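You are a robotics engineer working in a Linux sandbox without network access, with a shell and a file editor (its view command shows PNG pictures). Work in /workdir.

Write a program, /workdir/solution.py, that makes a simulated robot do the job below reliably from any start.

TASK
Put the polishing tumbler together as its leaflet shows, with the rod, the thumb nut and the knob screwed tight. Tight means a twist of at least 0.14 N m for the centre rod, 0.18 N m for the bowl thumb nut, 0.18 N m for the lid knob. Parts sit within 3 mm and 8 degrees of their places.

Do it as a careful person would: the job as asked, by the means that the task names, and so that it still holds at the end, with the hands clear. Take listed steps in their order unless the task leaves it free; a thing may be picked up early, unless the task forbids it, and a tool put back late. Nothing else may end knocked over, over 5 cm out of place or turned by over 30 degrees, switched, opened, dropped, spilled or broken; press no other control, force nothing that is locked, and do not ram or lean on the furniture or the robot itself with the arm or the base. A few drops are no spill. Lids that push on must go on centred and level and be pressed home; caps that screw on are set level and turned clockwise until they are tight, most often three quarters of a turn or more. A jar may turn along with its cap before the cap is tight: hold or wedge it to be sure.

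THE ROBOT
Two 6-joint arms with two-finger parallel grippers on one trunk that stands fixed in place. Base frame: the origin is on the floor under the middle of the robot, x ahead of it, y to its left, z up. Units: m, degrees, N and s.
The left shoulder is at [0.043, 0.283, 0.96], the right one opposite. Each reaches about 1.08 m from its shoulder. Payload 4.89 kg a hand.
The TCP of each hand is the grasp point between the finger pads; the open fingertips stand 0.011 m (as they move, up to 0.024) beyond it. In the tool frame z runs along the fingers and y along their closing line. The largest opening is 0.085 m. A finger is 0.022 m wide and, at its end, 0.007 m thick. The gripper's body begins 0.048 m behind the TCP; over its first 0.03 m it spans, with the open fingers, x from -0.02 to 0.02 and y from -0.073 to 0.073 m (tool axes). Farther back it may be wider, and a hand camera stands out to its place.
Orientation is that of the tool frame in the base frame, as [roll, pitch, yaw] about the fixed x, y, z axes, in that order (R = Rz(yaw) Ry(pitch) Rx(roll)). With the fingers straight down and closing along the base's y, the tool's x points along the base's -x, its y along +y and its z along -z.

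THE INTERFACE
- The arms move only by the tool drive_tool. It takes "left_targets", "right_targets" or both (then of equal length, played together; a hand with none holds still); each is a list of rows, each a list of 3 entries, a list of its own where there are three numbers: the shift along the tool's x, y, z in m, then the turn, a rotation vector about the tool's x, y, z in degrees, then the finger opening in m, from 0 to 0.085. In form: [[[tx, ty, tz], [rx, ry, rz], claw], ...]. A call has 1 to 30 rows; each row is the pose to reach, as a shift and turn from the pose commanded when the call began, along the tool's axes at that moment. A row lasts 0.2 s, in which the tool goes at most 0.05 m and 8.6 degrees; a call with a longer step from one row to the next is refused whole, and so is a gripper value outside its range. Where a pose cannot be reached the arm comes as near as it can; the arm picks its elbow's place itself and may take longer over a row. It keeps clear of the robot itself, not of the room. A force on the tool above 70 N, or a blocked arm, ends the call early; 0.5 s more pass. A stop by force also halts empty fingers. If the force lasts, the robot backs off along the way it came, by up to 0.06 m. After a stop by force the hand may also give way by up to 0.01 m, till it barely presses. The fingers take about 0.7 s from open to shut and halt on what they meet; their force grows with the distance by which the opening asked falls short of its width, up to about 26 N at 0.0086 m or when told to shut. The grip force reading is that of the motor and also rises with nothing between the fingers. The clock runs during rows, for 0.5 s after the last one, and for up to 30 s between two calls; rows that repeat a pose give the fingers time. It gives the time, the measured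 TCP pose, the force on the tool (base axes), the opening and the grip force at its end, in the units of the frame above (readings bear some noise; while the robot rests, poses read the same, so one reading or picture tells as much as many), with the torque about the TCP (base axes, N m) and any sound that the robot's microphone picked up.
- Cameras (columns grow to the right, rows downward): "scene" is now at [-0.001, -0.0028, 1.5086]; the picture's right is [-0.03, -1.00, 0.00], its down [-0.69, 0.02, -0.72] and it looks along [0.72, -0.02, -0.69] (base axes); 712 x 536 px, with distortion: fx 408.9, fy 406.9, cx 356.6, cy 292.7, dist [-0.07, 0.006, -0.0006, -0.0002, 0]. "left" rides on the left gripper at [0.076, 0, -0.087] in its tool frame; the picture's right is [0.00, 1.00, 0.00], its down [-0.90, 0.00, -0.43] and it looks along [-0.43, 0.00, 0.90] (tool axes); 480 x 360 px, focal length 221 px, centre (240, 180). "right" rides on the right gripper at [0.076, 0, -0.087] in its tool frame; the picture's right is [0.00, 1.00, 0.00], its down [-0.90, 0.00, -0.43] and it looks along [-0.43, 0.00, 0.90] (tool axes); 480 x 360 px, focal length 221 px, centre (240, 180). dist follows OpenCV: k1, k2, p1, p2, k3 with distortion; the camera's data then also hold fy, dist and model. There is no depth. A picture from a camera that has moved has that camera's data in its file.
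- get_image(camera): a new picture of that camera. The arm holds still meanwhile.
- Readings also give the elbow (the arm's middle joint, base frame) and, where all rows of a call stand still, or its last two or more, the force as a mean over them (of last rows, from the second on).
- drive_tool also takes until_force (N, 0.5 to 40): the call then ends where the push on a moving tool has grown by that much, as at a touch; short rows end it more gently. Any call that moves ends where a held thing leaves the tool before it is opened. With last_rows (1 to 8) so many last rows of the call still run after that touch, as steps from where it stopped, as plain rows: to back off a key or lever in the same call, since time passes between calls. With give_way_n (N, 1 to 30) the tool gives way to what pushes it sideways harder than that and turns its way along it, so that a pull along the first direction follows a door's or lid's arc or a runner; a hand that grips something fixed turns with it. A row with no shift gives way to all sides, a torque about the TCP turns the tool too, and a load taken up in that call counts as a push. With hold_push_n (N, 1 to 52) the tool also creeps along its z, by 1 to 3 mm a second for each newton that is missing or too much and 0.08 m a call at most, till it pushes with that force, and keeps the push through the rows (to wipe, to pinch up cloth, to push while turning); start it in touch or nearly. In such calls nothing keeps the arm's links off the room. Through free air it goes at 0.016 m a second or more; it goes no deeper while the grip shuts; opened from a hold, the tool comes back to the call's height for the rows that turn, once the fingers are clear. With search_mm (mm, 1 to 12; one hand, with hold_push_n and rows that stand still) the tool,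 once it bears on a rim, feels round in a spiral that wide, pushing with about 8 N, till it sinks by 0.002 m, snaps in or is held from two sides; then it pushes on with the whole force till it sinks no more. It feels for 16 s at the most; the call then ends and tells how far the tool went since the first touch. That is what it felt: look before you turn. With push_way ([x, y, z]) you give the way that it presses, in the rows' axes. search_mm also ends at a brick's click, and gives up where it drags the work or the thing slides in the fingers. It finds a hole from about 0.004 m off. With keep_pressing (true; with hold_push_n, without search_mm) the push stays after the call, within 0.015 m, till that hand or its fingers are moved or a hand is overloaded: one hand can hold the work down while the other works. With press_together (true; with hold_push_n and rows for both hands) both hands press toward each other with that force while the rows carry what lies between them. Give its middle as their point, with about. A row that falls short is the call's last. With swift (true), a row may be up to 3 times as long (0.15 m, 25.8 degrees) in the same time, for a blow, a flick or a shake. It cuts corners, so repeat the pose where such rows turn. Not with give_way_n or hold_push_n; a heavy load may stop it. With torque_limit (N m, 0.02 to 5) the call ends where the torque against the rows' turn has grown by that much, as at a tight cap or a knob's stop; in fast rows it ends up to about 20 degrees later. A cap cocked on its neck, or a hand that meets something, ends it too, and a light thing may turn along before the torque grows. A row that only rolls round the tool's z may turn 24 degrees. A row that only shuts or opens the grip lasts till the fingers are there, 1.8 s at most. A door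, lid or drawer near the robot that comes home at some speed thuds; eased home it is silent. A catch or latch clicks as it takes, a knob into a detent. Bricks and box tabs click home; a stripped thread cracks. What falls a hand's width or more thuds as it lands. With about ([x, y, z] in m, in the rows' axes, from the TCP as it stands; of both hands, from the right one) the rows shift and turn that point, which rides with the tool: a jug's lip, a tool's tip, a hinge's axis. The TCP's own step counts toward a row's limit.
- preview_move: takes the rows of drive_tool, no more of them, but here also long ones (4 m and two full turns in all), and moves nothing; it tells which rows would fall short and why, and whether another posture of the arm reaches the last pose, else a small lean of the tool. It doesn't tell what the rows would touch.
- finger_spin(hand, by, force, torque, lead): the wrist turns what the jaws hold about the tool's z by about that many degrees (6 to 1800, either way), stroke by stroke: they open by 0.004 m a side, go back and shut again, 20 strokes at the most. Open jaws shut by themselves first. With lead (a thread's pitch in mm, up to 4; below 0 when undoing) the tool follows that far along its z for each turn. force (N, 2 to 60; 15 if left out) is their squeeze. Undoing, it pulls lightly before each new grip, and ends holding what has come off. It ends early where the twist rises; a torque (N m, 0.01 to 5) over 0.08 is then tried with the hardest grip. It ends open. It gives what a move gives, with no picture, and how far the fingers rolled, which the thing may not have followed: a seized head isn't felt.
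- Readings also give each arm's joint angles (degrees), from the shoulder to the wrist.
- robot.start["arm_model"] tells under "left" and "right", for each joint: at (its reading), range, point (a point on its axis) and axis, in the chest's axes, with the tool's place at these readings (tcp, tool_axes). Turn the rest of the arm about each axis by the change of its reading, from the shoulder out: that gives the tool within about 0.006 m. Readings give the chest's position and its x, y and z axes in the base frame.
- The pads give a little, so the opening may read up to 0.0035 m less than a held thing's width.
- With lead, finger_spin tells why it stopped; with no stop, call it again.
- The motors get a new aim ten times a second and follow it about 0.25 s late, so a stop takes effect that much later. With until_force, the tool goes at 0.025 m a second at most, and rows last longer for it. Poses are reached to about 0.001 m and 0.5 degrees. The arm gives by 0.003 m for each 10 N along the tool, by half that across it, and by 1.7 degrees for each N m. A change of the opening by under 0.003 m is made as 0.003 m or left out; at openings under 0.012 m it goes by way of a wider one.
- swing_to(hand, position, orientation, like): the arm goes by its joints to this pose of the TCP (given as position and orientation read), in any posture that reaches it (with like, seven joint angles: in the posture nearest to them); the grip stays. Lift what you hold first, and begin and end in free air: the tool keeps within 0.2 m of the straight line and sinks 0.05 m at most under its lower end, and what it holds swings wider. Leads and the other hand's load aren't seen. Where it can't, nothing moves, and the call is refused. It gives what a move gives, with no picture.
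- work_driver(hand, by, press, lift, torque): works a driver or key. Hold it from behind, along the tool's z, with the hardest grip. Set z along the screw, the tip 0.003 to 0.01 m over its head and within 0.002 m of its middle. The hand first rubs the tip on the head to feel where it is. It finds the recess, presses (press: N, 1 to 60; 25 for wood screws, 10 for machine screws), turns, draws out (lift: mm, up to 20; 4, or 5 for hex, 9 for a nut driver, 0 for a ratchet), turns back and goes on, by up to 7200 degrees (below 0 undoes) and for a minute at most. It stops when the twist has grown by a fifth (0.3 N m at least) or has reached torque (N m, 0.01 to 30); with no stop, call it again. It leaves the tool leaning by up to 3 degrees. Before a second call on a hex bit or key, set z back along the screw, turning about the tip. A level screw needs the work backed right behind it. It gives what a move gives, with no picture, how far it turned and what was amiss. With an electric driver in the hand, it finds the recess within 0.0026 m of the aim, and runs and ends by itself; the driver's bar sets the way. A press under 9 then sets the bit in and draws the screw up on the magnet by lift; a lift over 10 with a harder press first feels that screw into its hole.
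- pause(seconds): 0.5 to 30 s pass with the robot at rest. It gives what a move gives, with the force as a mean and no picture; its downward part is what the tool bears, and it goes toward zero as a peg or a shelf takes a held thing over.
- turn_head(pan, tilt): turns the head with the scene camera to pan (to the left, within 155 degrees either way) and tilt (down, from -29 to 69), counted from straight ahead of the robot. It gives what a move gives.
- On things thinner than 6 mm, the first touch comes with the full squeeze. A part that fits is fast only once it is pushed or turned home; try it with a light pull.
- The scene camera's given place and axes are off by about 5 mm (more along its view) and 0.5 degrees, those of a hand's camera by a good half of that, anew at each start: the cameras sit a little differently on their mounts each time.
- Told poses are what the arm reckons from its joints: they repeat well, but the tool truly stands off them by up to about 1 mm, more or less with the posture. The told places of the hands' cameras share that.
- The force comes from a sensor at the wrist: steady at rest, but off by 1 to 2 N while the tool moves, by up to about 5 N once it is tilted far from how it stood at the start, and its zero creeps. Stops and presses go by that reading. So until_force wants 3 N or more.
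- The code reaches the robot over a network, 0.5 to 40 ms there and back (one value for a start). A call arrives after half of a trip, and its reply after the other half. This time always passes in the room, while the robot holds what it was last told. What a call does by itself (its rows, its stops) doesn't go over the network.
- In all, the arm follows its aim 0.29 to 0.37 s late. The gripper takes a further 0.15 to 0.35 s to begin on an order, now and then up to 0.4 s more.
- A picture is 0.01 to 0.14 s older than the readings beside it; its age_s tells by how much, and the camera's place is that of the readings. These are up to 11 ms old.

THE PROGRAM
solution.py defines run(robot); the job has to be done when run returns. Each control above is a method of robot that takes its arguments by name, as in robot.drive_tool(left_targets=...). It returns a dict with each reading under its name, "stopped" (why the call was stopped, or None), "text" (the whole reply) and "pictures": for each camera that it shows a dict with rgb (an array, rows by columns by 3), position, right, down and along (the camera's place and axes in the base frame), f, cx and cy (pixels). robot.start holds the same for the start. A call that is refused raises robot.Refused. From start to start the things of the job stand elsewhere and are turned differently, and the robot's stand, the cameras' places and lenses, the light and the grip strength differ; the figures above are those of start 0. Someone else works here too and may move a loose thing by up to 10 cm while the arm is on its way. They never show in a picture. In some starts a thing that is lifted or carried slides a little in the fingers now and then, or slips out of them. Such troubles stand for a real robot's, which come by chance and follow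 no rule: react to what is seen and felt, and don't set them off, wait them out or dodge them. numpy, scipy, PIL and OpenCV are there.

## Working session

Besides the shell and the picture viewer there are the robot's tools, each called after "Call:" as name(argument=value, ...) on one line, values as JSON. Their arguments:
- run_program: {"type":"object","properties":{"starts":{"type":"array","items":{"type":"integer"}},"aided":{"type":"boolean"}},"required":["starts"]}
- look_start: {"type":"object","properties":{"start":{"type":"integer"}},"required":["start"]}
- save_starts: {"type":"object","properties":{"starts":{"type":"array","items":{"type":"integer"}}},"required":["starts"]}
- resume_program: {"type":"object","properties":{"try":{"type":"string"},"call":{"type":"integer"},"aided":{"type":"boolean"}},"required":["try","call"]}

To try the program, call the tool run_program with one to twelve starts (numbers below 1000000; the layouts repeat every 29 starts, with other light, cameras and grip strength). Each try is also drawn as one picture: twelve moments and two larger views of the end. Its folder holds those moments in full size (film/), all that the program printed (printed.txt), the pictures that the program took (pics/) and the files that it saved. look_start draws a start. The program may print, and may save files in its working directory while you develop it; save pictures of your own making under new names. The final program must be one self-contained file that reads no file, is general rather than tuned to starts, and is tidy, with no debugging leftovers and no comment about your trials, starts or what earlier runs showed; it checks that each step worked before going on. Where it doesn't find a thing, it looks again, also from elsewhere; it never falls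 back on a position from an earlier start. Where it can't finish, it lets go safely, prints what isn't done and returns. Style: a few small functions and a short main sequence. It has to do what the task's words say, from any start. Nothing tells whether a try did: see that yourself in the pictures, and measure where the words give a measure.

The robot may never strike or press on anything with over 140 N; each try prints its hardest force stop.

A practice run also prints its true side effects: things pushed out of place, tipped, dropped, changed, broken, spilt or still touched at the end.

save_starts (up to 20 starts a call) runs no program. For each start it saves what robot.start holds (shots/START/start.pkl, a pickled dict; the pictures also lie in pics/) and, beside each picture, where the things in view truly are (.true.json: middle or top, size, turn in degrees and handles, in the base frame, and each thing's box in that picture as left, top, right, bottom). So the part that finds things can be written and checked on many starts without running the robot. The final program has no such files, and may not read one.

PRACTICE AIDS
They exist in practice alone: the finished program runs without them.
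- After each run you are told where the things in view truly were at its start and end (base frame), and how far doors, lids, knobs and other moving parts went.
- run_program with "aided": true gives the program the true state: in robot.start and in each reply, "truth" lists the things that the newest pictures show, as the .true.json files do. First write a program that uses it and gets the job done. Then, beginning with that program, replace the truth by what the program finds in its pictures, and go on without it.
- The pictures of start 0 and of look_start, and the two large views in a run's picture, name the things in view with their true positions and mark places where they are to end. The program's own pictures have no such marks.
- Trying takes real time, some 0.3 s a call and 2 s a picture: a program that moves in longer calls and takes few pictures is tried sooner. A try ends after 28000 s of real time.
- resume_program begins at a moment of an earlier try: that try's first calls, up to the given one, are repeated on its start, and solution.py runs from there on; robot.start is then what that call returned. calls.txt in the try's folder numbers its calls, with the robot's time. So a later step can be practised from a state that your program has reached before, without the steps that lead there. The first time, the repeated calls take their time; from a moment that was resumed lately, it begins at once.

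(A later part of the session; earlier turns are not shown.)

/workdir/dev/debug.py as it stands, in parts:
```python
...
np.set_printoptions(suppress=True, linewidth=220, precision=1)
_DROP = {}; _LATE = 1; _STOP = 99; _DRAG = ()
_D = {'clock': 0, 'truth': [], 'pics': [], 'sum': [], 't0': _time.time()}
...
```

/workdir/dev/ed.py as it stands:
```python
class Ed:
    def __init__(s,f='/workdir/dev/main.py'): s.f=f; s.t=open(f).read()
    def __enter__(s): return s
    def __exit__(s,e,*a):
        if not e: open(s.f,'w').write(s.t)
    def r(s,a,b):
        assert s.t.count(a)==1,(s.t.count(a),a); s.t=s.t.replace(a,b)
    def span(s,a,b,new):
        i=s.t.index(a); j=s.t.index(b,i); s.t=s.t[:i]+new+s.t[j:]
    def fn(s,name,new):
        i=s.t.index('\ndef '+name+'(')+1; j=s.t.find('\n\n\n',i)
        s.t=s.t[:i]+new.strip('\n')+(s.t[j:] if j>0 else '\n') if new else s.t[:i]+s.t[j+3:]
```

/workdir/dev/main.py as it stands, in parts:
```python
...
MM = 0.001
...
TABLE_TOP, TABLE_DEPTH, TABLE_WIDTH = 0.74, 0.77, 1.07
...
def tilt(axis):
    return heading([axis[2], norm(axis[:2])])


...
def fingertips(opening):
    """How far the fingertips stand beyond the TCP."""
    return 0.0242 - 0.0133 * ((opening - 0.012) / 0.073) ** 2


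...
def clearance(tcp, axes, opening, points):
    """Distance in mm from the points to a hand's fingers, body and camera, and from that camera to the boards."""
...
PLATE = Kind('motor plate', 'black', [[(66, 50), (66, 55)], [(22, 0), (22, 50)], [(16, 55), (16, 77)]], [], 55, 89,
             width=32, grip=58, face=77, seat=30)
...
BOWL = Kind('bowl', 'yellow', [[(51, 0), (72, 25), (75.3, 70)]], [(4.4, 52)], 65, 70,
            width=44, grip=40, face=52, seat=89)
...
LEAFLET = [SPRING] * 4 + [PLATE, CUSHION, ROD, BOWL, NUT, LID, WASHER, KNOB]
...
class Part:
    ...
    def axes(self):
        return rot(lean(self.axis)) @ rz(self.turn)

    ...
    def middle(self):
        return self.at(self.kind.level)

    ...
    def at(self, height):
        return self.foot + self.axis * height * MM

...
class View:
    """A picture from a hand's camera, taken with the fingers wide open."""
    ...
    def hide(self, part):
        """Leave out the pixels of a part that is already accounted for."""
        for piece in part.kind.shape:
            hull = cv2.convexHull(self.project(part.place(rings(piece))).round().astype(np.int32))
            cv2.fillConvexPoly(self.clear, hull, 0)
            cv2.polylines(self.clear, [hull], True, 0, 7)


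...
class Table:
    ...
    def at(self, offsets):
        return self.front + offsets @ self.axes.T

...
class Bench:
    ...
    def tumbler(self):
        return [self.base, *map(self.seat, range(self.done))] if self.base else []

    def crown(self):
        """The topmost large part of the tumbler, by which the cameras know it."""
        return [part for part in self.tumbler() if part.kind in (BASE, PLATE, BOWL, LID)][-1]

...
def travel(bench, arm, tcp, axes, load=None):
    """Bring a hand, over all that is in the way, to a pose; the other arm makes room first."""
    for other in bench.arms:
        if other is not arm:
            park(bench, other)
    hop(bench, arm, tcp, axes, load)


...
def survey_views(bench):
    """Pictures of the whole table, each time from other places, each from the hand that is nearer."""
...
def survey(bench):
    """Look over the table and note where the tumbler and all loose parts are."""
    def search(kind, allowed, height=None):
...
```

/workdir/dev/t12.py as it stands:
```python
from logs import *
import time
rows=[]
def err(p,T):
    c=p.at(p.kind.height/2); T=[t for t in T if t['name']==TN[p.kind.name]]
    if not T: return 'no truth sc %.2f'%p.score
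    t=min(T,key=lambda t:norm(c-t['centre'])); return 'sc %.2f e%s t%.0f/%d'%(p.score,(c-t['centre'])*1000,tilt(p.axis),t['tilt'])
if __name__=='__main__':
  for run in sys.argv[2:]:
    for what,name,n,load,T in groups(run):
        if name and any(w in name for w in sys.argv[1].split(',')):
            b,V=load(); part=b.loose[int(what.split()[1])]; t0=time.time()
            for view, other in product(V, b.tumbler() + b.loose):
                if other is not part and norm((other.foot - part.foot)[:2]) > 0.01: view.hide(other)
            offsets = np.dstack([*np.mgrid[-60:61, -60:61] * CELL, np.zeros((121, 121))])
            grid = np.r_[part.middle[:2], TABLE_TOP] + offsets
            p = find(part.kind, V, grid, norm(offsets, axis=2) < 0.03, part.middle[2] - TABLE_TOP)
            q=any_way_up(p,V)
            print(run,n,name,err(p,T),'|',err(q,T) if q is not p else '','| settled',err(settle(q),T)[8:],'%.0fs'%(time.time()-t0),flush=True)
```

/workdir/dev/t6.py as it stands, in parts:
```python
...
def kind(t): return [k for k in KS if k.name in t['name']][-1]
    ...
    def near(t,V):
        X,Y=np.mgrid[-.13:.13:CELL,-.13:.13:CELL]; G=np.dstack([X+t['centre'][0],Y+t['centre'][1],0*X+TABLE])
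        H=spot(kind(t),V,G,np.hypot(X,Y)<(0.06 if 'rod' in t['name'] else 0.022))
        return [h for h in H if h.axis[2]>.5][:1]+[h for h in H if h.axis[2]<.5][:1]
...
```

```bash
cd /workdir/dev; python - <<'E'
from ed import Ed
with Ed() as e:
    e.r("""        bite = beyond + min(abs(kind.face - height), 8) * abs(along[2])
        tcp = aim + axes[:, 2] * (beyond * MM - fingertips(width * MM))
        if bite > 2.5 and beyond > -1 and (width >= kind.width or clearance(tcp, axes, opening, body) > 2):
""","""        bite = beyond + min(abs(kind.face - height), 8) * norm(along[1:])
        tcp = aim + axes[:, 2] * (beyond * MM - fingertips(width * MM))
        fouls = (kind is BOWL or width < kind.width) and clearance(tcp, axes, opening, body) < 2
        if bite > 2.5 and beyond > -1 - 4 * abs(along[1]) and not fouls:
""")
    e.r("""    before = tcp - axes[:, 2] * (kind.height - kind.grip + 10 if grasp.part.upright else 35) * MM
    arm.opening = grasp.opening
    bench.failed.append(grasp)
    travel(bench, arm, before, axes)
""","""    run_up = kind.height - kind.grip + 10 if grasp.part.upright else 60 if kind in (PLATE, BOWL) else 35
    arm.opening = grasp.opening
    bench.failed.append(grasp)
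    travel(bench, arm, tcp - axes[:, 2] * run_up * MM, axes)
""")
    e.r("count = int(max(norm(way[:3]) / 0.035, (norm(way[3:5]) + abs(way[5])) / 8)) + 1",
        "count = int(max(norm(way[:3]) / 0.035, -way[2] / 0.015, (norm(way[3:5]) + abs(way[5])) / 8)) + 1")
    e.r('''"""Go straight through free air, rolling the hand the way that its last joint allows."""''','''"""Go straight through free air, slower downward, rolling the hand the way that its last joint allows."""''')
    e.r("""    def search(kind, allowed, height=None):
        due = kind is LEAFLET[bench.done]
        for place in bench.vain if due and bench.surveys % 2 else ():
""","""    def search(kind, allowed, height=None):
        for place in bench.vain if kind is due and bench.surveys % 2 else ():
""")
    e.r("        if due and part.score < 0.45:","        if kind is due and part.score < 0.45:")
    e.r("    views, found = survey_views(bench), []\n","    views, found, due = survey_views(bench), [], LEAFLET[bench.done]\n")
    e.r("""    near = norm((bench.table.grid - crown.foot)[..., :2], axis=2) < 0.12
    search(crown.kind, near | (bench.done == 0), crown.middle[2] - TABLE_TOP)
""","""    search(crown.kind, bench.table.near(crown.foot, 0.12) | (bench.done == 0), crown.middle[2] - TABLE_TOP)
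""")
    e.r("allowed = allowed & (norm((bench.table.grid - place)[..., :2], axis=2) > 0.025)","allowed = allowed & ~bench.table.near(place, 0.025)")
    e.r("""    def from_front(self, point):""","""    def near(self, point, radius):
        return norm((self.grid - point)[..., :2], axis=2) < radius

    def from_front(self, point):""")
    e.r("""        search(kind, allowed)
    bench.loose = found
""","""        search(kind, allowed)
    if bench.surveys > 1 and all(part.score < 0.5 for part in found if part.kind is due):   # it may lie on the tumbler
        views = [View(view.picture, view.arm) for view in views]
        for view, part in product(views, bench.tumbler()):
            if part.kind is due:
                view.hide(part)
        search(due, bench.table.near(bench.base.foot, 0.07), crown.at(crown.kind.level + 15)[2] - TABLE_TOP)
    bench.loose = found
""")
    e.r("""    for view, other in product(views, bench.tumbler() + bench.loose):
        if other is not part and norm((other.foot - part.foot)[:2]) > 0.01:
""","""    on_top = norm((part.middle - bench.base.foot)[:2]) < 0.07
    for view, other in product(views, bench.tumbler() + bench.loose):
        if norm((other.foot - part.foot)[:2]) > 0.01 and (other.kind is part.kind or not on_top):
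""")
E
cat t14.py; export OMP_NUM_THREADS=1; (timeout 3000 python t28.py spring,rod,washer 8 024_start58 024_start59 024_start60 024_start61 024_start63 024_start65 > mc1.txt 2>&1 &) ; for s in 89 93 94 95 88; do grep -A1 "TROUBLE DROP" -A3 ../runs/027_start$s/printed.txt | grep "survey base" | tail -1; done
```

```text
# offline survey check on logs:  t14.py first|all runs...
from logs import *
import time
def err(p,T):
    c=p.at(p.kind.height/2); T=[t for t in T if t['name']==TN[p.kind.name]]
    if not T: return 999,'?'
    t=min(T,key=lambda t:norm(c-t['centre'])); return norm(c-t['centre'])*1000,t['tilt']
if __name__=='__main__':
  for run in sys.argv[2:]:
    k=0
    for what,name,n,load,T in groups(run):
        if what=='survey':
            k+=1
            if sys.argv[1]=='first' and k>1: break
            if sys.argv[1].isdigit() and n<int(sys.argv[1]): continue
            b,V=load(); t0=time.time()
            if len(V)<8: continue
            main.survey_views=lambda bench: V
            try: survey(b)
            except Trouble as e: print(run,n,e); continue
            print(run,n,'done',b.done,' '.join('%s %.2f/%.0f%s'%(p.kind.name.split()[-1],p.score,err(p,T)[0],'!!' if err(p,T)[0]>20 else '') for p in b.loose),'missing',len(LEAFLET)-b.done-len(b.loose),'%.0fs'%(time.time()-t0),flush=True)
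            if sys.argv[1].isdigit(): break
[1454 #512]   survey base at [ 551.7 -530.4    0. ] tilt 0 hd 0 turn 9.5 sc 0.00
[ 638 #295]   survey base at [820.9 -41.2   0. ] tilt 0 hd 0 turn 43.0 sc 0.00
[ 685 #326]   survey base at [839.2 -19.9   0. ] tilt 0 hd 0 turn -38.0 sc 0.00
[ 668 #335]   survey base at [854.2 -92.2   0. ] tilt 0 hd 0 turn -35.8 sc 0.00
[ 903 #357]   survey base at [856.4 -81.    0. ] tilt 0 hd 0 turn 34.8 sc 0.00
```

```bash
cd /workdir/dev; python - <<'E'
from ed import Ed
with Ed() as e:
    e.r("""        if norm((other.foot - part.foot)[:2]) > 0.01 and (other.kind is part.kind or not on_top):
""","""        if other is not part and (other.kind is part.kind if on_top else norm((other.foot - part.foot)[:2]) > 0.01):
""")
with Ed('t14.py') as e:
    e.r("            try: survey(b)","            b.surveys=k\n            try: survey(b)")
    e.r("'%s %.2f/%.0f%s'%(p.kind.name.split()[-1],","'%s%s %.2f/%.0f%s'%(p.kind.name.split()[-1],'' if p.upright else '^%.0f'%tilt(p.axis),")
E
export OMP_NUM_THREADS=1; for a in 89:512 93:295 94:326 95:335 88:357; do python t14.py ${a#*:} 027_start${a%:*}; done
```

```text
027_start89 512 done 10 washer^64 0.40/667!! knob 0.87/1 washer 0.85/0 missing -1 8s
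027_start93 295 done 6 bowl 0.75/0 lid 0.79/1 washer 0.96/1 nut 0.88/0 knob 0.84/1 rod^90 0.29/282!! missing 0 22s
027_start94 326 done 5 bowl 0.75/1 lid 0.89/1 cushion^64 0.27/739!! washer 0.93/1 nut 0.91/1 knob 0.58/5 rod^90 0.69/1 cushion^34 0.84/1 missing -1 22s
027_start95 335 done 5 bowl 0.79/0 lid 0.85/1 washer 0.87/1 nut 0.82/1 knob 0.84/2 rod^90 0.68/2 cushion^29 0.87/1 missing 0 22s
027_start88 357 done 8 lid 0.83/1 washer 0.94/0 knob 0.76/1 nut^112 0.49/85!! missing 0 24s
```

```bash
cd /workdir/dev; sleep 570; cat mc1.txt
```

```text
start58 centre rod [1109 -385  752] hd 77 tilt 90 wall 189 reach 1050 near 3  NONE 3s
```

```bash
cd /workdir/dev; sleep 570; cat mc1.txt
```

```text
start58 centre rod [1109 -385  752] hd 77 tilt 90 wall 189 reach 1050 near 3  NONE 3s
start61 centre rod [1137 -400  752] hd -60 tilt 90 wall 185 reach 1078 near 46  NONE 2s
```

View /workdir/runs/024_start58/film.png

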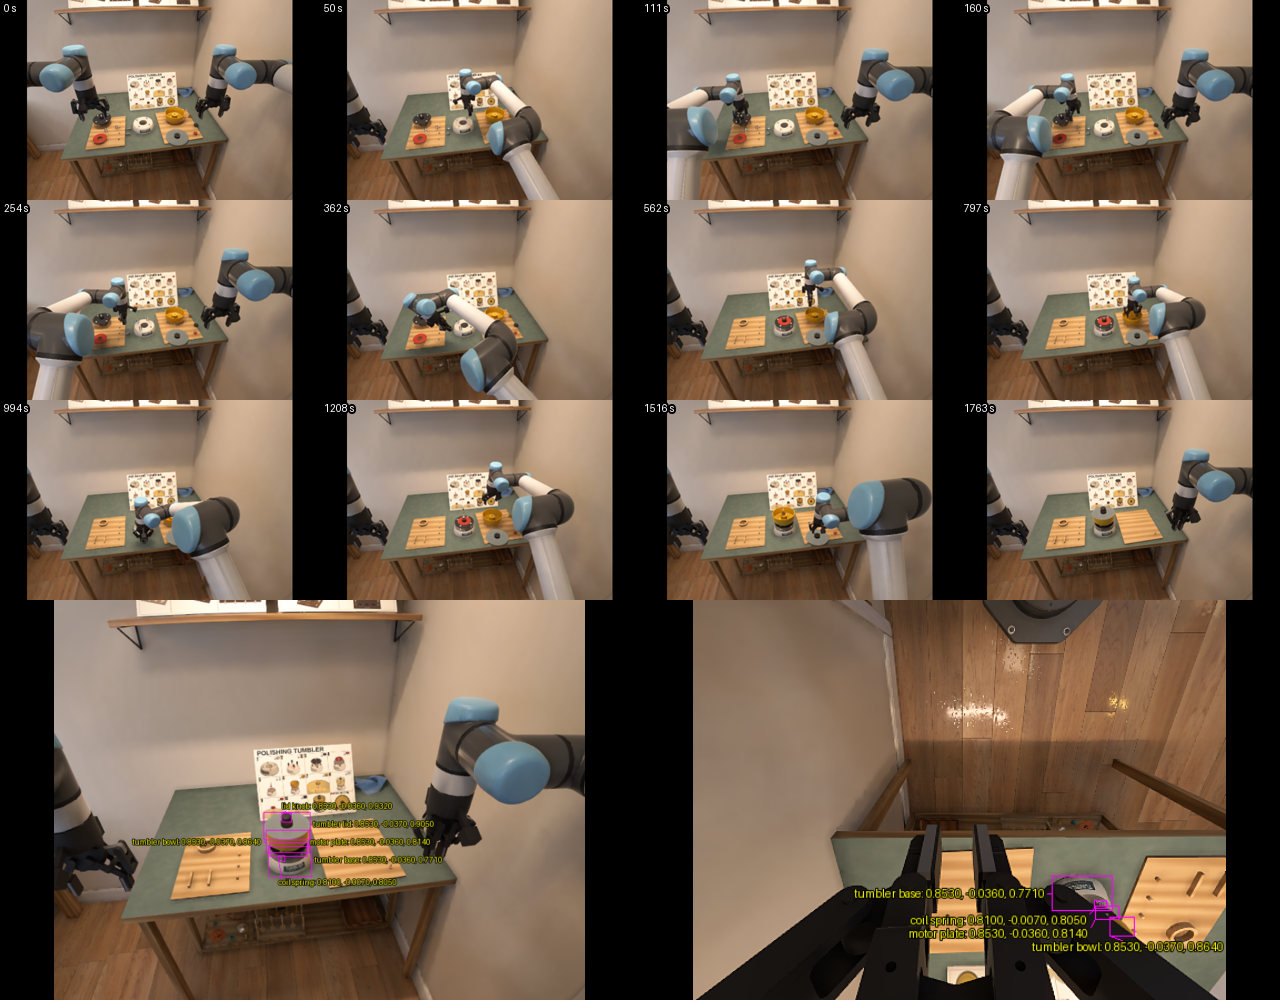

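```bash
cd /workdir; cat dev/mc1.txt; ls runs/026_start100; sed -i 's/_LATE = 1;/_LATE = 0;/' dev/debug.py; cat dev/main.py dev/debug.py > solution.py; python -c "import solution"; grep -n "^_DROP" solution.py
```

```text
start58 centre rod [1109 -385  752] hd 77 tilt 90 wall 189 reach 1050 near 3  NONE 3s
start61 centre rod [1137 -400  752] hd -60 tilt 90 wall 185 reach 1078 near 46  NONE 2s
calls.txt
film
film.png
log.pkl
pics
printed.txt
solution.py
1190:_DROP = {}; _LATE = 0; _STOP = 99; _DRAG = ()
```

Call:
run_program(starts=[16,17,18,19,20,21,22,23,24,25,26,27])

```text
start 16: the program ran to its end; ended at 1386 s after 425 calls; force stops 0; side effects: none; picture: runs/028_start16/film.png
truly, at the start (base frame, m): tumbler base middle [0.871, -0.045, 0.771], turned -88.0 degrees; coil spring middle [0.73, 0.095, 0.763], turned -90.0 degrees; coil spring middle [0.813, 0.072, 0.763], turned 32.0 degrees; coil spring middle [0.714, 0.042, 0.755], turned -31.0 degrees; coil spring middle [0.91, 0.095, 0.763], turned -90.0 degrees; motor plate middle [0.915, 0.22, 0.792], turned -90.0 degrees; rubber cushion middle [0.745, 0.22, 0.762], turned -90.0 degrees; tumbler bowl middle [0.925, -0.28, 0.783], turned -90.0 degrees; tumbler lid middle [0.745, -0.28, 0.76], turned -90.0 degrees; lid washer middle [0.705, -0.425, 0.758], turned -90.0 degrees; centre rod middle [1.073, -0.466, 0.749], turned -101.0 degrees; bowl thumb nut middle [0.857, -0.392, 0.755], turned 142.0 degrees; lid knob middle [0.811, -0.476, 0.753], turned -33.0 degrees; spring board middle [0.83, 0.18, 0.752], turned -90.0 degrees; bowl board middle [0.835, -0.33, 0.754], turned -90.0 degrees
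truly, at the end (base frame, m): tumbler base middle [0.853, -0.05, 0.771], turned -87.0 degrees; coil spring middle [0.815, -0.014, 0.805], turned -36.0 degrees; motor plate middle [0.853, -0.05, 0.814], turned -87.0 degrees; rubber cushion middle [0.853, -0.048, 0.827], turned -72.0 degrees; tumbler bowl middle [0.853, -0.049, 0.864], turned -74.0 degrees; tumbler lid middle [0.853, -0.05, 0.905], turned -73.0 degrees; lid knob middle [0.853, -0.05, 0.932], turned -53.0 degrees
                                                                                                                                                                                                                                                                                                                                                                                                                                                                                                                                                                                                                                                                                                                                                                                                                                                                                                                                                                                                                                                                                                                                                                                                                                                                                                                                                                                                                                                                                                                                                                                                                                                                                                                                                                                                                                                                                                                                                                                         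                                                                                                                                                                                                                                                                                                                                                                                                                                                                                                                                               
SUM t=1386 real=2208 s0x2 s-1x2 p-1 c-0 r-0 b0 n0 l0 w0 k0

start 17: the program ran to its end; ended at 1380 s after 416 calls; force stops 0; side effects: none; picture: runs/028_start17/film.png
truly, at the start (base frame, m): tumbler base middle [0.781, -0.032, 0.771], turned -103.0 degrees; coil spring middle [0.654, 0.129, 0.763], turned 106.0 degrees; coil spring middle [0.841, 0.083, 0.748], turned 179.0 degrees; coil spring middle [0.633, 0.095, 0.755], turned -85.0 degrees; coil spring middle [0.801, 0.384, 0.748], turned 2.0 degrees; motor plate middle [0.865, 0.27, 0.792], turned -90.0 degrees; rubber cushion middle [0.695, 0.27, 0.762], turned -90.0 degrees; tumbler bowl middle [0.85, -0.247, 0.783], turned -180.0 degrees; tumbler lid middle [0.68, -0.248, 0.76], turned -86.0 degrees; lid washer middle [0.65, -0.395, 0.758], turned -86.0 degrees; centre rod middle [1.036, -0.31, 0.752], turned 29.0 degrees; bowl thumb nut middle [0.836, -0.391, 0.755], turned 41.0 degrees; lid knob middle [0.754, -0.41, 0.757], turned 152.0 degrees; bowl board middle [0.773, -0.292, 0.754], turned -86.0 degrees; spring board middle [0.78, 0.23, 0.752], turned -90.0 degrees
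truly, at the end (base frame, m): tumbler base middle [0.781, -0.031, 0.771], turned -103.0 degrees; coil spring middle [0.737, -0.06, 0.805], turned -123.0 degrees; motor plate middle [0.781, -0.032, 0.814], turned -102.0 degrees; rubber cushion middle [0.782, -0.032, 0.827], turned -117.0 degrees; tumbler bowl middle [0.782, -0.031, 0.864], turned -161.0 degrees; tumbler lid middle [0.782, -0.031, 0.905], turned -66.0 degrees; lid knob middle [0.781, -0.032, 0.932], turned 62.0 degrees
                                                                                                                                                                                                                                                                                                                                                                                                                                                                                                                                                                                                                                                                                                                                                                                                                                                                                                                                                                                                                                                                                                                                                                                                                                                                                                                                                                                                                                                                                                                                                                                                                                                                                                                                                                                                                                                                                                                                                                                  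                                                                                                                                                                                                                                                                                                                                                                                                                                                                                                                                                          
SUM t=1380 real=2359 s0x4 p0 c1 r-1 b0 n-0 l-0 w-1 k-0

start 18: the program ran to its end; ended at 1332 s after 386 calls; force stops 0; side effects: none; picture: runs/028_start18/film.png
truly, at the start (base frame, m): tumbler base middle [0.826, -0.082, 0.771], turned -92.0 degrees; coil spring middle [0.857, 0.031, 0.748], turned 179.0 degrees; coil spring middle [0.645, 0.09, 0.763], turned -115.0 degrees; coil spring middle [0.784, 0.073, 0.763], turned -2.0 degrees; coil spring middle [0.736, 0.095, 0.763], turned -47.0 degrees; motor plate middle [0.876, 0.222, 0.792], turned -91.0 degrees; rubber cushion middle [0.706, 0.223, 0.762], turned -91.0 degrees; tumbler bowl middle [0.875, -0.289, 0.783], turned -91.0 degrees; tumbler lid middle [0.662, -0.286, 0.76], turned 20.0 degrees; lid washer middle [0.654, -0.431, 0.758], turned -91.0 degrees; centre rod middle [1.005, -0.451, 0.753], turned -125.0 degrees; bowl thumb nut middle [0.861, -0.437, 0.755], turned -107.0 degrees; lid knob middle [0.734, -0.432, 0.757], turned -91.0 degrees; bowl board middle [0.785, -0.338, 0.754], turned -91.0 degrees; spring board middle [0.791, 0.182, 0.752], turned -91.0 degrees
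truly, at the end (base frame, m): tumbler base middle [0.826, -0.082, 0.771], turned -92.0 degrees; motor plate middle [0.826, -0.082, 0.814], turned -90.0 degrees; tumbler bowl middle [0.826, -0.082, 0.864], turned -78.0 degrees; tumbler lid middle [0.827, -0.081, 0.905], turned 33.0 degrees; lid knob middle [0.826, -0.082, 0.932], turned 175.0 degrees
                                                                                                                                                                                                                                                                                                                                                                                                                                                                                                                                                                                                                                                                                                                                                                                                                                                                                                                                                                                                                                                                                                                                                                                                                                                                                                                                                                                                                                                                                                                                                                                                                                                                                                                                                                                                                                                                                                                                                                                                                                                                                                                           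                                                                                                                                                                                                                                                                                                                                                                                                                
SUM t=1332 real=2241 s0x3 s-1 p0 c0 r-0 b0 n0 l0 w-0 k0

start 19: the program ran to its end; ended at 1408 s after 416 calls; force stops 0; side effects: none; picture: runs/028_start19/film.png
truly, at the start (base frame, m): tumbler base middle [0.807, -0.02, 0.771], turned -85.0 degrees; coil spring middle [0.632, 0.13, 0.763], turned -79.0 degrees; coil spring middle [0.691, 0.091, 0.748], turned 176.0 degrees; coil spring middle [0.786, 0.193, 0.763], turned -60.0 degrees; coil spring middle [0.83, 0.095, 0.748], turned 6.0 degrees; motor plate middle [0.871, 0.286, 0.792], turned -89.0 degrees; rubber cushion middle [0.701, 0.283, 0.762], turned -89.0 degrees; tumbler bowl middle [0.869, -0.242, 0.783], turned -89.0 degrees; tumbler lid middle [0.689, -0.247, 0.76], turned -89.0 degrees; lid washer middle [0.652, -0.392, 0.758], turned -89.0 degrees; centre rod middle [0.965, -0.347, 0.76], turned 18.0 degrees; bowl thumb nut middle [0.81, -0.364, 0.755], turned 137.0 degrees; lid knob middle [0.715, -0.418, 0.757], turned -58.0 degrees; bowl board middle [0.78, -0.294, 0.754], turned -89.0 degrees; spring board middle [0.787, 0.244, 0.752], turned -89.0 degrees
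truly, at the end (base frame, m): tumbler base middle [0.807, -0.02, 0.771], turned -85.0 degrees; coil spring middle [0.774, -0.06, 0.805], turned 157.0 degrees; coil spring middle [0.767, 0.013, 0.805], turned -2.0 degrees; motor plate middle [0.807, -0.02, 0.814], turned -84.0 degrees; rubber cushion middle [0.807, -0.019, 0.827], turned -107.0 degrees; tumbler bowl middle [0.807, -0.021, 0.864], turned -59.0 degrees; tumbler lid middle [0.807, -0.021, 0.905], turned -67.0 degrees; lid knob middle [0.807, -0.02, 0.932], turned -156.0 degrees
                                                                                                                                                                                                                                                                                                                                                                                                                                                                                                                                                                                                                                                                                                                                                                                                                                                                                                                                                                                                                                                                                                                                                                                                                                                                                                                                                                                                                                                                                                                                                                                                                                                                                                                                                                                                                                                                                                                        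                                                                                                                                                                                                                                                                                                                                                                                                                                                                                                                                                                                                                    
SUM t=1408 real=2446 s0x4 p0 c0 r-0 b-0 n-0 l0 w-0 k-0

start 20: the program ran to its end; ended at 1589 s after 501 calls; force stops 0; side effects: none; picture: runs/028_start20/film.png
truly, at the start (base frame, m): tumbler base middle [0.854, -0.088, 0.771], turned -93.0 degrees; coil spring middle [0.769, 0.064, 0.748], turned -2.0 degrees; coil spring middle [0.739, 0.042, 0.755], turned 49.0 degrees; coil spring middle [0.872, 0.051, 0.755], turned 105.0 degrees; coil spring middle [0.681, 0.093, 0.763], turned 121.0 degrees; motor plate middle [0.91, 0.249, 0.792], turned -90.0 degrees; rubber cushion middle [0.74, 0.25, 0.762], turned -90.0 degrees; tumbler bowl middle [0.925, -0.28, 0.783], turned -90.0 degrees; tumbler lid middle [0.7, -0.305, 0.76], turned -10.0 degrees; lid washer middle [0.705, -0.425, 0.758], turned -90.0 degrees; centre rod middle [1.043, -0.43, 0.752], turned -70.0 degrees; bowl thumb nut middle [0.888, -0.452, 0.755], turned 47.0 degrees; lid knob middle [0.785, -0.425, 0.757], turned -90.0 degrees; spring board middle [0.824, 0.209, 0.752], turned -90.0 degrees; bowl board middle [0.835, -0.33, 0.754], turned -90.0 degrees
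truly, at the end (base frame, m): tumbler base middle [0.854, -0.088, 0.771], turned -93.0 degrees; coil spring middle [0.893, -0.054, 0.805], turned 49.0 degrees; coil spring middle [0.819, -0.049, 0.805], turned 57.0 degrees; motor plate middle [0.854, -0.088, 0.814], turned -93.0 degrees; tumbler bowl middle [0.854, -0.088, 0.864], turned -80.0 degrees; tumbler lid middle [0.854, -0.088, 0.905], turned 0.0 degrees; lid knob middle [0.854, -0.088, 0.932], turned 106.0 degrees
                                                                                                                                                                                                                                                                                                                                                                                                                                                                                                                                                                                                                                                                                                                                                                                                                                                                                                                                                                                                                                                                                                                                                                                                                                                                                                                                                                                                                                                                                                                                                                                                                                                                                                                                                                                                                                                                                                                                                                                            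                                                                                                                                                                                                                                                                                                                                                                                                                                                                                                    
SUM t=1590 real=2596 s-1x4 p0 c-1 T6:held thing left  r-1 b-1 n-1 l-0 w-0 T11:held thing left  k-1

start 21: the program ran to its end; ended at 1352 s after 413 calls; force stops 0; side effects: none; picture: runs/028_start21/film.png
truly, at the start (base frame, m): tumbler base middle [0.806, -0.001, 0.771], turned -97.0 degrees; coil spring middle [0.658, 0.09, 0.748], turned -174.0 degrees; coil spring middle [0.821, 0.189, 0.763], turned -80.0 degrees; coil spring middle [0.822, 0.144, 0.763], turned 46.0 degrees; coil spring middle [0.712, 0.144, 0.763], turned 76.0 degrees; motor plate middle [0.874, 0.293, 0.792], turned -85.0 degrees; rubber cushion middle [0.705, 0.278, 0.762], turned -85.0 degrees; tumbler bowl middle [0.875, -0.23, 0.783], turned -90.0 degrees; tumbler lid middle [0.695, -0.23, 0.76], turned -90.0 degrees; lid washer middle [0.655, -0.375, 0.758], turned -90.0 degrees; centre rod middle [0.998, -0.318, 0.749], turned -81.0 degrees; bowl thumb nut middle [0.86, -0.344, 0.755], turned -67.0 degrees; lid knob middle [0.73, -0.424, 0.754], turned -12.0 degrees; bowl board middle [0.785, -0.28, 0.754], turned -90.0 degrees; spring board middle [0.793, 0.245, 0.752], turned -85.0 degrees
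truly, at the end (base frame, m): tumbler base middle [0.806, -0.001, 0.771], turned -97.0 degrees; coil spring middle [0.764, -0.032, 0.805], turned 168.0 degrees; coil spring middle [0.774, 0.041, 0.805], turned -13.0 degrees; motor plate middle [0.806, -0.001, 0.814], turned -97.0 degrees; rubber cushion middle [0.806, 0.001, 0.827], turned -108.0 degrees; tumbler bowl middle [0.806, -0.001, 0.864], turned -69.0 degrees; tumbler lid middle [0.805, -0.001, 0.905], turned -69.0 degrees; lid knob middle [0.806, -0.001, 0.932], turned -38.0 degrees
                                                                                                                                                                                                                                                                                                                                                                                                                                                                                                                                                                                                                                                                                                                                                                                                                                                                                                                                                                                                                                                                                                                                                                                                                                                                                                                                                                                                                                                                                                                                                                                                                                                                                                                                                                                                                                                                                                                     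                                                                                                                                                                                                                                                                                                                                                                                                                                                                                                                                                                                                                
SUM t=1352 real=2220 s-0x2 s0x2 p0 c0 r-1 b-0 n-0 l-0 w-0 k-0

start 22: the program ran to its end; ended at 1679 s after 548 calls; force stops 0; side effects: none; picture: runs/028_start22/film.png
truly, at the start (base frame, m): tumbler base middle [0.834, -0.035, 0.771], turned -98.0 degrees; coil spring middle [0.694, 0.093, 0.755], turned 92.0 degrees; coil spring middle [0.649, 0.133, 0.763], turned 69.0 degrees; coil spring middle [0.79, 0.147, 0.763], turned -104.0 degrees; coil spring middle [0.838, 0.127, 0.763], turned 110.0 degrees; motor plate middle [0.866, 0.287, 0.792], turned -90.0 degrees; rubber cushion middle [0.696, 0.286, 0.762], turned -90.0 degrees; tumbler bowl middle [0.875, -0.23, 0.783], turned -90.0 degrees; tumbler lid middle [0.695, -0.23, 0.76], turned -90.0 degrees; lid washer middle [0.655, -0.375, 0.758], turned -90.0 degrees; centre rod middle [0.972, -0.365, 0.76], turned 2.0 degrees; lid knob middle [0.713, -0.36, 0.757], turned 8.0 degrees; bowl board middle [0.785, -0.28, 0.754], turned -90.0 degrees; spring board middle [0.781, 0.246, 0.752], turned -90.0 degrees
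truly, at the end (base frame, m): tumbler base middle [0.834, -0.035, 0.771], turned -99.0 degrees; coil spring middle [0.877, -0.004, 0.805], turned 135.0 degrees; motor plate middle [0.834, -0.035, 0.814], turned -99.0 degrees; tumbler bowl middle [0.834, -0.035, 0.864], turned -71.0 degrees; tumbler lid middle [0.834, -0.035, 0.905], turned -71.0 degrees; lid knob middle [0.834, -0.035, 0.932], turned -118.0 degrees
                                                                                                                                                                                                                                                                                                                                                                                                                                                                                                                                                                                                                                                                                                                                                                                                                                                                                                                                                                                                                                                                                                                                                                                                                                                                                                                                                                                                                                                                                                                                                                                                                                                                                                                                                                                                                                                                                                                                                                                                                                                        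                                                                                                                                                                                                                                                                                                                                                                                                                                       
SUM t=1679 real=2546 s-1x3 s-0 p-0 c0 r-2 b-0 T8:no hand gets atx2 T8:not where was n-1 l-1 w-1 k-1

start 23: the program ran to its end; ended at 1408 s after 435 calls; force stops 0; side effects: none; picture: runs/028_start23/film.png
truly, at the start (base frame, m): tumbler base middle [0.81, -0.072, 0.771], turned -78.0 degrees; coil spring middle [0.836, 0.071, 0.763], turned 116.0 degrees; coil spring middle [0.79, 0.133, 0.763], turned 75.0 degrees; coil spring middle [0.636, 0.082, 0.763], turned 25.0 degrees; coil spring middle [0.767, 0.036, 0.748], turned 1.0 degrees; motor plate middle [0.864, 0.23, 0.792], turned -86.0 degrees; rubber cushion middle [0.694, 0.217, 0.762], turned -86.0 degrees; tumbler bowl middle [0.875, -0.28, 0.783], turned -90.0 degrees; tumbler lid middle [0.653, -0.288, 0.76], turned 120.0 degrees; lid washer middle [0.655, -0.425, 0.758], turned -90.0 degrees; centre rod middle [0.94, -0.393, 0.757], turned 134.0 degrees; bowl thumb nut middle [0.842, -0.414, 0.755], turned 11.0 degrees; lid knob middle [0.778, -0.475, 0.753], turned -18.0 degrees; bowl board middle [0.785, -0.33, 0.754], turned -90.0 degrees; spring board middle [0.782, 0.184, 0.752], turned -86.0 degrees
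truly, at the end (base frame, m): tumbler base middle [0.81, -0.072, 0.771], turned -78.0 degrees; coil spring middle [0.766, -0.043, 0.805], turned -10.0 degrees; motor plate middle [0.81, -0.072, 0.814], turned -77.0 degrees; rubber cushion middle [0.809, -0.072, 0.827], turned -102.0 degrees; tumbler bowl middle [0.81, -0.072, 0.864], turned -78.0 degrees; tumbler lid middle [0.81, -0.072, 0.905], turned 132.0 degrees; centre rod middle [0.81, -0.072, 0.892], turned 146.0 degrees; lid knob middle [0.81, -0.072, 0.932], turned -71.0 degrees
                                                                                                                                                                                                                                                                                                                                                                                                                                                                                                                                                                                                                                                                                                                                                                                                                                                                                                                                                                                                                                                                                                                                                                                                                                                                                                                                                                                                                                                                                                                                                                                                                                                                                                                                                                                                                                                                                                                          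                                                                                                                                                                                                                                                                                                                                                                                                                                                                                                                                                                                                 
SUM t=1408 real=2315 s1x3 s0 p-0 c1 T6:not where was r-0 b1 n0 l1 w1 k1

start 24: the program ran to its end; ended at 1439 s after 440 calls; force stops 0; side effects: none; picture: runs/028_start24/film.png
truly, at the start (base frame, m): tumbler base middle [0.818, -0.022, 0.771], turned -101.0 degrees; coil spring middle [0.794, 0.109, 0.763], turned 15.0 degrees; coil spring middle [0.647, 0.093, 0.755], turned 138.0 degrees; coil spring middle [0.838, 0.123, 0.763], turned 39.0 degrees; coil spring middle [0.697, 0.11, 0.763], turned -93.0 degrees; motor plate middle [0.865, 0.27, 0.792], turned -90.0 degrees; rubber cushion middle [0.695, 0.27, 0.762], turned -90.0 degrees; tumbler bowl middle [0.872, -0.244, 0.783], turned -91.0 degrees; tumbler lid middle [0.692, -0.24, 0.76], turned -91.0 degrees; lid washer middle [0.649, -0.385, 0.758], turned -91.0 degrees; centre rod middle [0.919, -0.365, 0.76], turned 76.0 degrees; bowl thumb nut middle [0.835, -0.421, 0.755], turned 9.0 degrees; lid knob middle [0.729, -0.386, 0.757], turned -91.0 degrees; spring board middle [0.78, 0.23, 0.752], turned -90.0 degrees; bowl board middle [0.781, -0.292, 0.754], turned -91.0 degrees
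truly, at the end (base frame, m): tumbler base middle [0.818, -0.022, 0.771], turned -101.0 degrees; coil spring middle [0.775, -0.05, 0.805], turned -108.0 degrees; motor plate middle [0.818, -0.022, 0.814], turned -101.0 degrees; rubber cushion middle [0.818, -0.023, 0.827], turned -116.0 degrees; tumbler bowl middle [0.818, -0.021, 0.864], turned -78.0 degrees; tumbler lid middle [0.818, -0.021, 0.905], turned -78.0 degrees; lid knob middle [0.818, -0.022, 0.932], turned 175.0 degrees
                                                                                                                                                                                                                                                                                                                                                                                                                                                                                                                                                                                                                                                                                                                                                                                                                                                                                                                                                                                                                                                                                                                                                                                                                                                                                                                                                                                                                                                                                                                                                                                                                                                                                                                                                                                                                                                                                                                                                                                  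                                                                                                                                                                                                                                                                                                                                                                                                                                                                                                                                
SUM t=1440 real=2324 s-1 T1:held thing left  s-0x3 p0 c0 r-1 b-1 n-1 l-1 w-1 k-1

start 25: the program ran to its end; ended at 1531 s after 468 calls; force stops 0; side effects: none; picture: runs/028_start25/film.png
truly, at the start (base frame, m): tumbler base middle [0.846, -0.02, 0.771], turned -96.0 degrees; coil spring middle [0.81, 0.108, 0.748], turned 179.0 degrees; coil spring middle [0.653, 0.141, 0.763], turned 155.0 degrees; coil spring middle [0.84, 0.105, 0.748], turned -1.0 degrees; coil spring middle [0.766, 0.096, 0.755], turned -142.0 degrees; motor plate middle [0.881, 0.293, 0.792], turned -91.0 degrees; rubber cushion middle [0.711, 0.295, 0.762], turned -91.0 degrees; tumbler bowl middle [0.872, -0.214, 0.783], turned -3.0 degrees; tumbler lid middle [0.689, -0.241, 0.76], turned -92.0 degrees; lid washer middle [0.645, -0.385, 0.758], turned -92.0 degrees; centre rod middle [1.056, -0.373, 0.749], turned -146.0 degrees; bowl thumb nut middle [0.811, -0.368, 0.755], turned -70.0 degrees; lid knob middle [0.748, -0.392, 0.757], turned -41.0 degrees; spring board middle [0.795, 0.254, 0.752], turned -91.0 degrees; bowl board middle [0.778, -0.294, 0.754], turned -92.0 degrees
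truly, at the end (base frame, m): tumbler base middle [0.838, -0.023, 0.771], turned -96.0 degrees; coil spring middle [0.805, 0.018, 0.805], turned -55.0 degrees; coil spring middle [0.797, -0.056, 0.805], turned -118.0 degrees; motor plate middle [0.838, -0.023, 0.814], turned -96.0 degrees; tumbler bowl middle [0.838, -0.024, 0.864], turned 19.0 degrees; tumbler lid middle [0.838, -0.024, 0.905], turned -68.0 degrees; lid knob middle [0.838, -0.023, 0.932], turned -148.0 degrees
                                                                                                                                                                                                                                                                                                                                                                                                                                                                                                                                                                                                                                                                                                                                                                                                                                                                                                                                                                                                                                                                                                                                                                                                                                                                                                                                                                                                                                                                                                                                                                                                                                                                                                                                                                                                                                                                                                                                                                                        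                                                                                                                                                                                                                                                                                                                                                                                                                                                                                                                            
SUM t=1531 real=2468 s0x3 s-0 p-0 c0 r-1 b0 T8:held thing left  n-0 l0 w-0 k-0

start 26: the program ran to its end; ended at 2342 s after 748 calls; force stops 0; side effects: none; picture: runs/028_start26/film.png
truly, at the start (base frame, m): tumbler base middle [0.885, -0.12, 0.771], turned -85.0 degrees; coil spring middle [0.809, 0.001, 0.755], turned 115.0 degrees; coil spring middle [0.877, 0.008, 0.748], turned 177.0 degrees; coil spring middle [0.826, 0.103, 0.763], turned -169.0 degrees; coil spring middle [0.828, 0.052, 0.763], turned 85.0 degrees; motor plate middle [0.917, 0.195, 0.792], turned -90.0 degrees; rubber cushion middle [0.747, 0.195, 0.762], turned -90.0 degrees; tumbler bowl middle [0.928, -0.306, 0.783], turned 180.0 degrees; tumbler lid middle [0.756, -0.368, 0.76], turned 1.0 degrees; lid washer middle [0.705, -0.475, 0.758], turned -90.0 degrees; centre rod middle [0.989, -0.493, 0.76], turned 159.0 degrees; bowl thumb nut middle [0.865, -0.521, 0.752], turned 118.0 degrees; lid knob middle [0.926, -0.489, 0.757], turned 157.0 degrees; spring board middle [0.832, 0.155, 0.752], turned -90.0 degrees
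truly, at the end (base frame, m): tumbler base middle [0.885, -0.12, 0.771], turned -86.0 degrees; coil spring middle [0.846, -0.085, 0.805], turned 179.0 degrees; coil spring middle [0.85, -0.159, 0.805], turned 27.0 degrees; coil spring middle [0.919, -0.08, 0.805], turned -153.0 degrees; motor plate middle [0.885, -0.12, 0.814], turned -87.0 degrees; tumbler bowl middle [0.884, -0.121, 0.864], turned -178.0 degrees; tumbler lid middle [0.756, -0.368, 0.76], turned 1.0 degrees; lid washer middle [0.705, -0.475, 0.758], turned -90.0 degrees; centre rod middle [0.885, -0.12, 0.892], turned 89.0 degrees; lid knob middle [0.926, -0.489, 0.757], turned 157.0 degrees
                                                                                                                                                                                                                                                                                                                                                                                                                                                                                                                                                                                                                                                                                                                                                                                                                                                                                                                                                                                                                                                                                                                                                                                                                                                                                                                                                                                                                                                                                                                                                                                                                                                                                                                                                                                               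                                                                                                                                                                                                                                                                                                                                                                                                                                                                                                                                                                                                                  
SUM t=2342 real=3223 s0 s-0x2 s-1 p0 c0 r-1 b0 n-8 T8:not its seat T8:fingers missed T8:not where wasx4 T8:fingers missed T8:not where wasx3 T8:fingers missed T8:not where wasx2

start 27: the program ran to its end; ended at 1352 s after 414 calls; force stops 0; side effects: none; picture: runs/028_start27/film.png
truly, at the start (base frame, m): tumbler base middle [0.761, -0.049, 0.771], turned -89.0 degrees; coil spring middle [0.714, 0.13, 0.763], turned -23.0 degrees; coil spring middle [0.838, 0.092, 0.755], turned 92.0 degrees; coil spring middle [0.759, 0.138, 0.763], turned 179.0 degrees; coil spring middle [0.863, 0.169, 0.763], turned -86.0 degrees; motor plate middle [0.858, 0.294, 0.792], turned -86.0 degrees; rubber cushion middle [0.689, 0.281, 0.762], turned -86.0 degrees; tumbler bowl middle [0.875, -0.23, 0.783], turned -90.0 degrees; tumbler lid middle [0.695, -0.23, 0.76], turned -90.0 degrees; lid washer middle [0.655, -0.375, 0.758], turned -90.0 degrees; centre rod middle [0.897, -0.336, 0.76], turned 41.0 degrees; bowl thumb nut middle [0.838, -0.397, 0.755], turned 123.0 degrees; lid knob middle [0.726, -0.35, 0.757], turned -25.0 degrees; spring board middle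 [0.777, 0.248, 0.752], turned -86.0 degrees; bowl board middle [0.785, -0.28, 0.754], turned -90.0 degrees
truly, at the end (base frame, m): tumbler base middle [0.761, -0.049, 0.771], turned -89.0 degrees; coil spring middle [0.725, -0.087, 0.805], turned -49.0 degrees; coil spring middle [0.723, -0.013, 0.805], turned 169.0 degrees; motor plate middle [0.761, -0.049, 0.814], turned -87.0 degrees; rubber cushion middle [0.759, -0.049, 0.827], turned -114.0 degrees; tumbler bowl middle [0.76, -0.05, 0.864], turned -73.0 degrees; tumbler lid middle [0.761, -0.049, 0.905], turned -74.0 degrees; lid knob middle [0.761, -0.049, 0.932], turned -135.0 degrees
                                                                                                                                                                                                                                                                                                                                                                                                                                                                                                                                                                                                                                                                                                                                                                                                                                                                                                                                                                                                                                                                                                                                                                                                                                                                                                                                                                                                                                                                                                                                                                                                                                                                                                                                                                                                        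                                                                                                                                                                                                                                                                                                                                                                                                                                                                                                                                                                                                                                                                                                                                 
SUM t=1352 real=2206 s1 s0x3 p1 c1 r-1 b0 n-0 l-0 w-0 k-0
```

```bash
cd /workdir/runs; for s in 26 22; do echo "== $s"; grep "survey thumb" 028_start$s/printed.txt | head -1; sed -n '/FELT bowl/,$p' 028_start$s/printed.txt | grep -v "survey \(base\|bowl\|lid\|cush\|wash\|knob\|centre\)\|gauge\|^thumb" | cut -c1-260 | head -24; done
```

```text
== 26
[  29 #19]   survey thumb nut at [ 861.3 -520.3    8. ] tilt 0 hd 0 turn 0.0 sc 0.50
[ 868 #292]   FELT bowl 0.1
[ 887 #301] inspect right thumb nut at [ 865.2 -515.3    7. ] tilt 49 hd -91 turn 0.0 sc 0.87
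[ 887 #301]   pick tool tilt 14 roll -102 width 28 open 40 bite 3.9 cost 97
[ 908 #305]   gripped w 27.9 [ 865.2 -517.4   34.6]
[ 918 #309]       r drive_tool ['until_force'] [ 844.  -447.3   40.9] F [0.5, 0.2, 0.4] w 27.6 stopped in row 13 (right hand): touch
[ 919 #310]       r drive_tool ['until_force'] [ 844.2 -446.8   40.8] F [0.6, -0.3, 1.2] w 27.6 stopped in row 3 (right hand): touch
[ 919 #310]   lowered [ 0.4  0.1 -0.4]
[ 940 #320] inspect right thumb nut at [ 854.7 -464.8   17.6] tilt 37 hd 45 turn 300.0 sc 0.62
[ 940 #320]   pick tool tilt 28 roll -47 width 28 open 40 bite 9.3 cost 65
[ 951 #324]   gripped w 29.1 [ 865.  -454.4   41.7]
[ 961 #328]       r drive_tool ['until_force'] [ 881.6 -121.2  214.6] F [0.2, -0.2, -0.2] w 29.1 stopped in row 14 (right hand): touch
[ 962 #329]       r drive_tool ['until_force'] [ 881.6 -121.5  214.2] F [0.1, -0.6, 0.1] w 29.1 stopped in row 4 (right hand): touch
[ 962 #329]   lowered [-0.  -1.2 38.1]
[ 975 #330]       r drive_tool ['hold_push_n', 'search_mm', 'push_way'] [ 885.3 -122.6  173.8] F [0.4, -0.1, 1.1] w 29.1 the right tool went since the first touch: [0.0036, -0.0014, -0.0402] | stopped in row 5 (right hand): it sank and bears again, or is held 
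[ 976 #331]       r drive_tool ['until_force'] [ 885.3 -122.6  173.8] F [0.2, 0.0, 1.2] w 29.1 stopped in row 2 (right hand): touch
[ 978 #332]       r drive_tool ['until_force'] [ 885.3 -122.6  173.8] F [0.6, 0.2, 0.8] w 29.1 stopped in row 2 (right hand): touch
[ 978 #332]   inserted [ 3.7 -2.3 -2.3]
[1003 #335]       r finger_spin ['hand', 'by', 'force', 'torque', 'lead'] [ 885.2 -120.1  172.1] F [0.3, -0.1, -0.1] w 7.1 fingers rolled: 140.0 | strokes: 2 | stopped: the grip shut on nothing
[1078 #337]       r finger_spin ['hand', 'by', 'force', 'torque', 'lead'] [ 885.1 -120.2  171.2] F [-0.5, 0.0, 0.0] w 13.3 fingers rolled: 521.0 | strokes: 10 | stopped: it turns too hard, or the strokes slip, at about 0.12 N m
[1153 #339]       r finger_spin ['hand', 'by', 'force', 'torque', 'lead'] [ 886.2 -120.3  167.8] F [-0.7, -0.4, -0.5] w 13.6 fingers rolled: 521.0 | strokes: 10 | stopped: it turns too hard, or the strokes slip, at about 0.10 N m
[1226 #341]       r finger_spin ['hand', 'by', 'force', 'torque', 'lead'] [ 885.  -120.1  167.2] F [-0.9, 0.4, -0.2] w 13.6 fingers rolled: 505.0 | strokes: 10 | stopped: it turns too hard, or the strokes slip, at about 0.10 N m
[1233 #344]   FELT thumb nut -7.9
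[1233 #344] TROUBLE the thumb nut is not on its seat
[1264 #364]   survey thumb nut at [881.2 -51.  174.8] tilt 113 hd -134 turn 0.0 sc 0.46
== 22
[  26 #19]   survey thumb nut at [ 863.3 -421.6    0. ] tilt 0 hd 0 turn 0.0 sc 0.52
[ 828 #294]   FELT bowl -0.5
[ 846 #303] inspect right thumb nut at [ 863.4 -417.6    5.5] tilt 38 hd -89 turn 0.0 sc 0.87
[ 862 #309] inspect right thumb nut at [ 863.4 -417.5    5.5] tilt 38 hd -89 turn 0.0 sc 0.89
[ 862 #309] TROUBLE no hand gets at the thumb nut
[ 890 #328]   survey thumb nut at [ 863.7 -423.8    8. ] tilt 0 hd 0 turn 0.0 sc 0.61
[ 921 #341] inspect right thumb nut at [ 863.5 -417.4    5.6] tilt 38 hd -90 turn 0.0 sc 0.89
[ 936 #347] inspect right thumb nut at [ 863.4 -417.5    5.6] tilt 39 hd -89 turn 0.0 sc 0.90
[ 936 #347] TROUBLE no hand gets at the thumb nut
[ 963 #365]   survey thumb nut at [828.7  31.4 172. ] tilt 115 hd -137 turn 0.0 sc 0.49
[1016 #377] TROUBLE the thumb nut is not where it was
[1045 #395]   survey thumb nut at [ 863.4 -423.6    8. ] tilt 0 hd 0 turn 0.0 sc 0.57
[1078 #408] inspect right thumb nut at [ 863.5 -417.6    5.5] tilt 38 hd -90 turn 0.0 sc 0.87
[1078 #408]   pick tool tilt 25 roll -92 width 28 open 40 bite 8.8 cost 61
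[1100 #412]   gripped w 27.5 [ 863.5 -416.9   28.3]
[1109 #416]       r drive_tool ['until_force'] [ 786.3 -305.4   36. ] F [1.0, -0.3, 0.0] w 27.5 stopped in row 13 (right hand): touch
[1110 #417]       r drive_tool ['until_force'] [ 786.1 -305.4   36. ] F [1.3, -0.2, 1.5] w 27.5 stopped in row 3 (right hand): touch
[1110 #417]   lowered [ 0.5 -0.2 -0.2]
[1132 #427] inspect right thumb nut at [ 802.3 -296.2   20.9] tilt 83 hd -140 turn 315.0 sc 0.71
[1132 #427]   pick tool tilt 47 roll 135 width 28 open 40 bite 3.9 cost 168
[1148 #431]   gripped w 28.1 [ 780.8 -312.7   37.6]
[1160 #435]       r drive_tool ['until_force'] [ 853.3 -231.6   37.6] F [0.3, -0.5, 1.2] w 28.1 stopped in row 13 (right hand): touch
[1161 #436]       r drive_tool ['until_force'] [ 853.3 -231.7   37.5] F [0.2, -0.4, 0.8] w 28.1 stopped in row 3 (right hand): touch
[1161 #436]   lowered [-0.  -0.2  0.6]
[1184 #448] inspect right thumb nut at [ 859.3 -220.4    8. ] tilt 0 hd 0 turn 510.0 sc 0.76
```

```bash
cd /workdir/dev; cat t15.py; export OMP_NUM_THREADS=1; python t15.py 028_start26:301:40 028_start26:320:40 028_start22:408:40 028_start22:427:40 028_start22:448:40
```

```text
# show inspect fits:  t15.py RUN:call ...
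from logs import *
from t12 import err
rows=[]
for a in sys.argv[1:]:
    run,n=a.split(':')[:2]; r=int((a.split(':')+[40])[2])
    for what,name,k,load,T in groups(run):
        if name and k>=int(n):
            b,V=load(); part=b.loose[int(what.split()[1])]
            main.close_views=lambda *a: V
            try: inspect(b,V[0].arm,part)
            except Trouble as e: print(e)
            print(run,k,name,err(part,T)); c=part.middle
            rows.append([crop(v,c,r,260) for v in V[:3]]+[crop(v,c,r,260,m=part.kind.colour,parts=[part]) for v in V[:3]]); break
save(rows)
028_start26 301 thumb nut no truth sc 0.87
028_start26 320 thumb nut no truth sc 0.62
028_start22 408 thumb nut no truth sc 0.87
028_start22 427 thumb nut no truth sc 0.71
028_start22 448 thumb nut no truth sc 0.76
```

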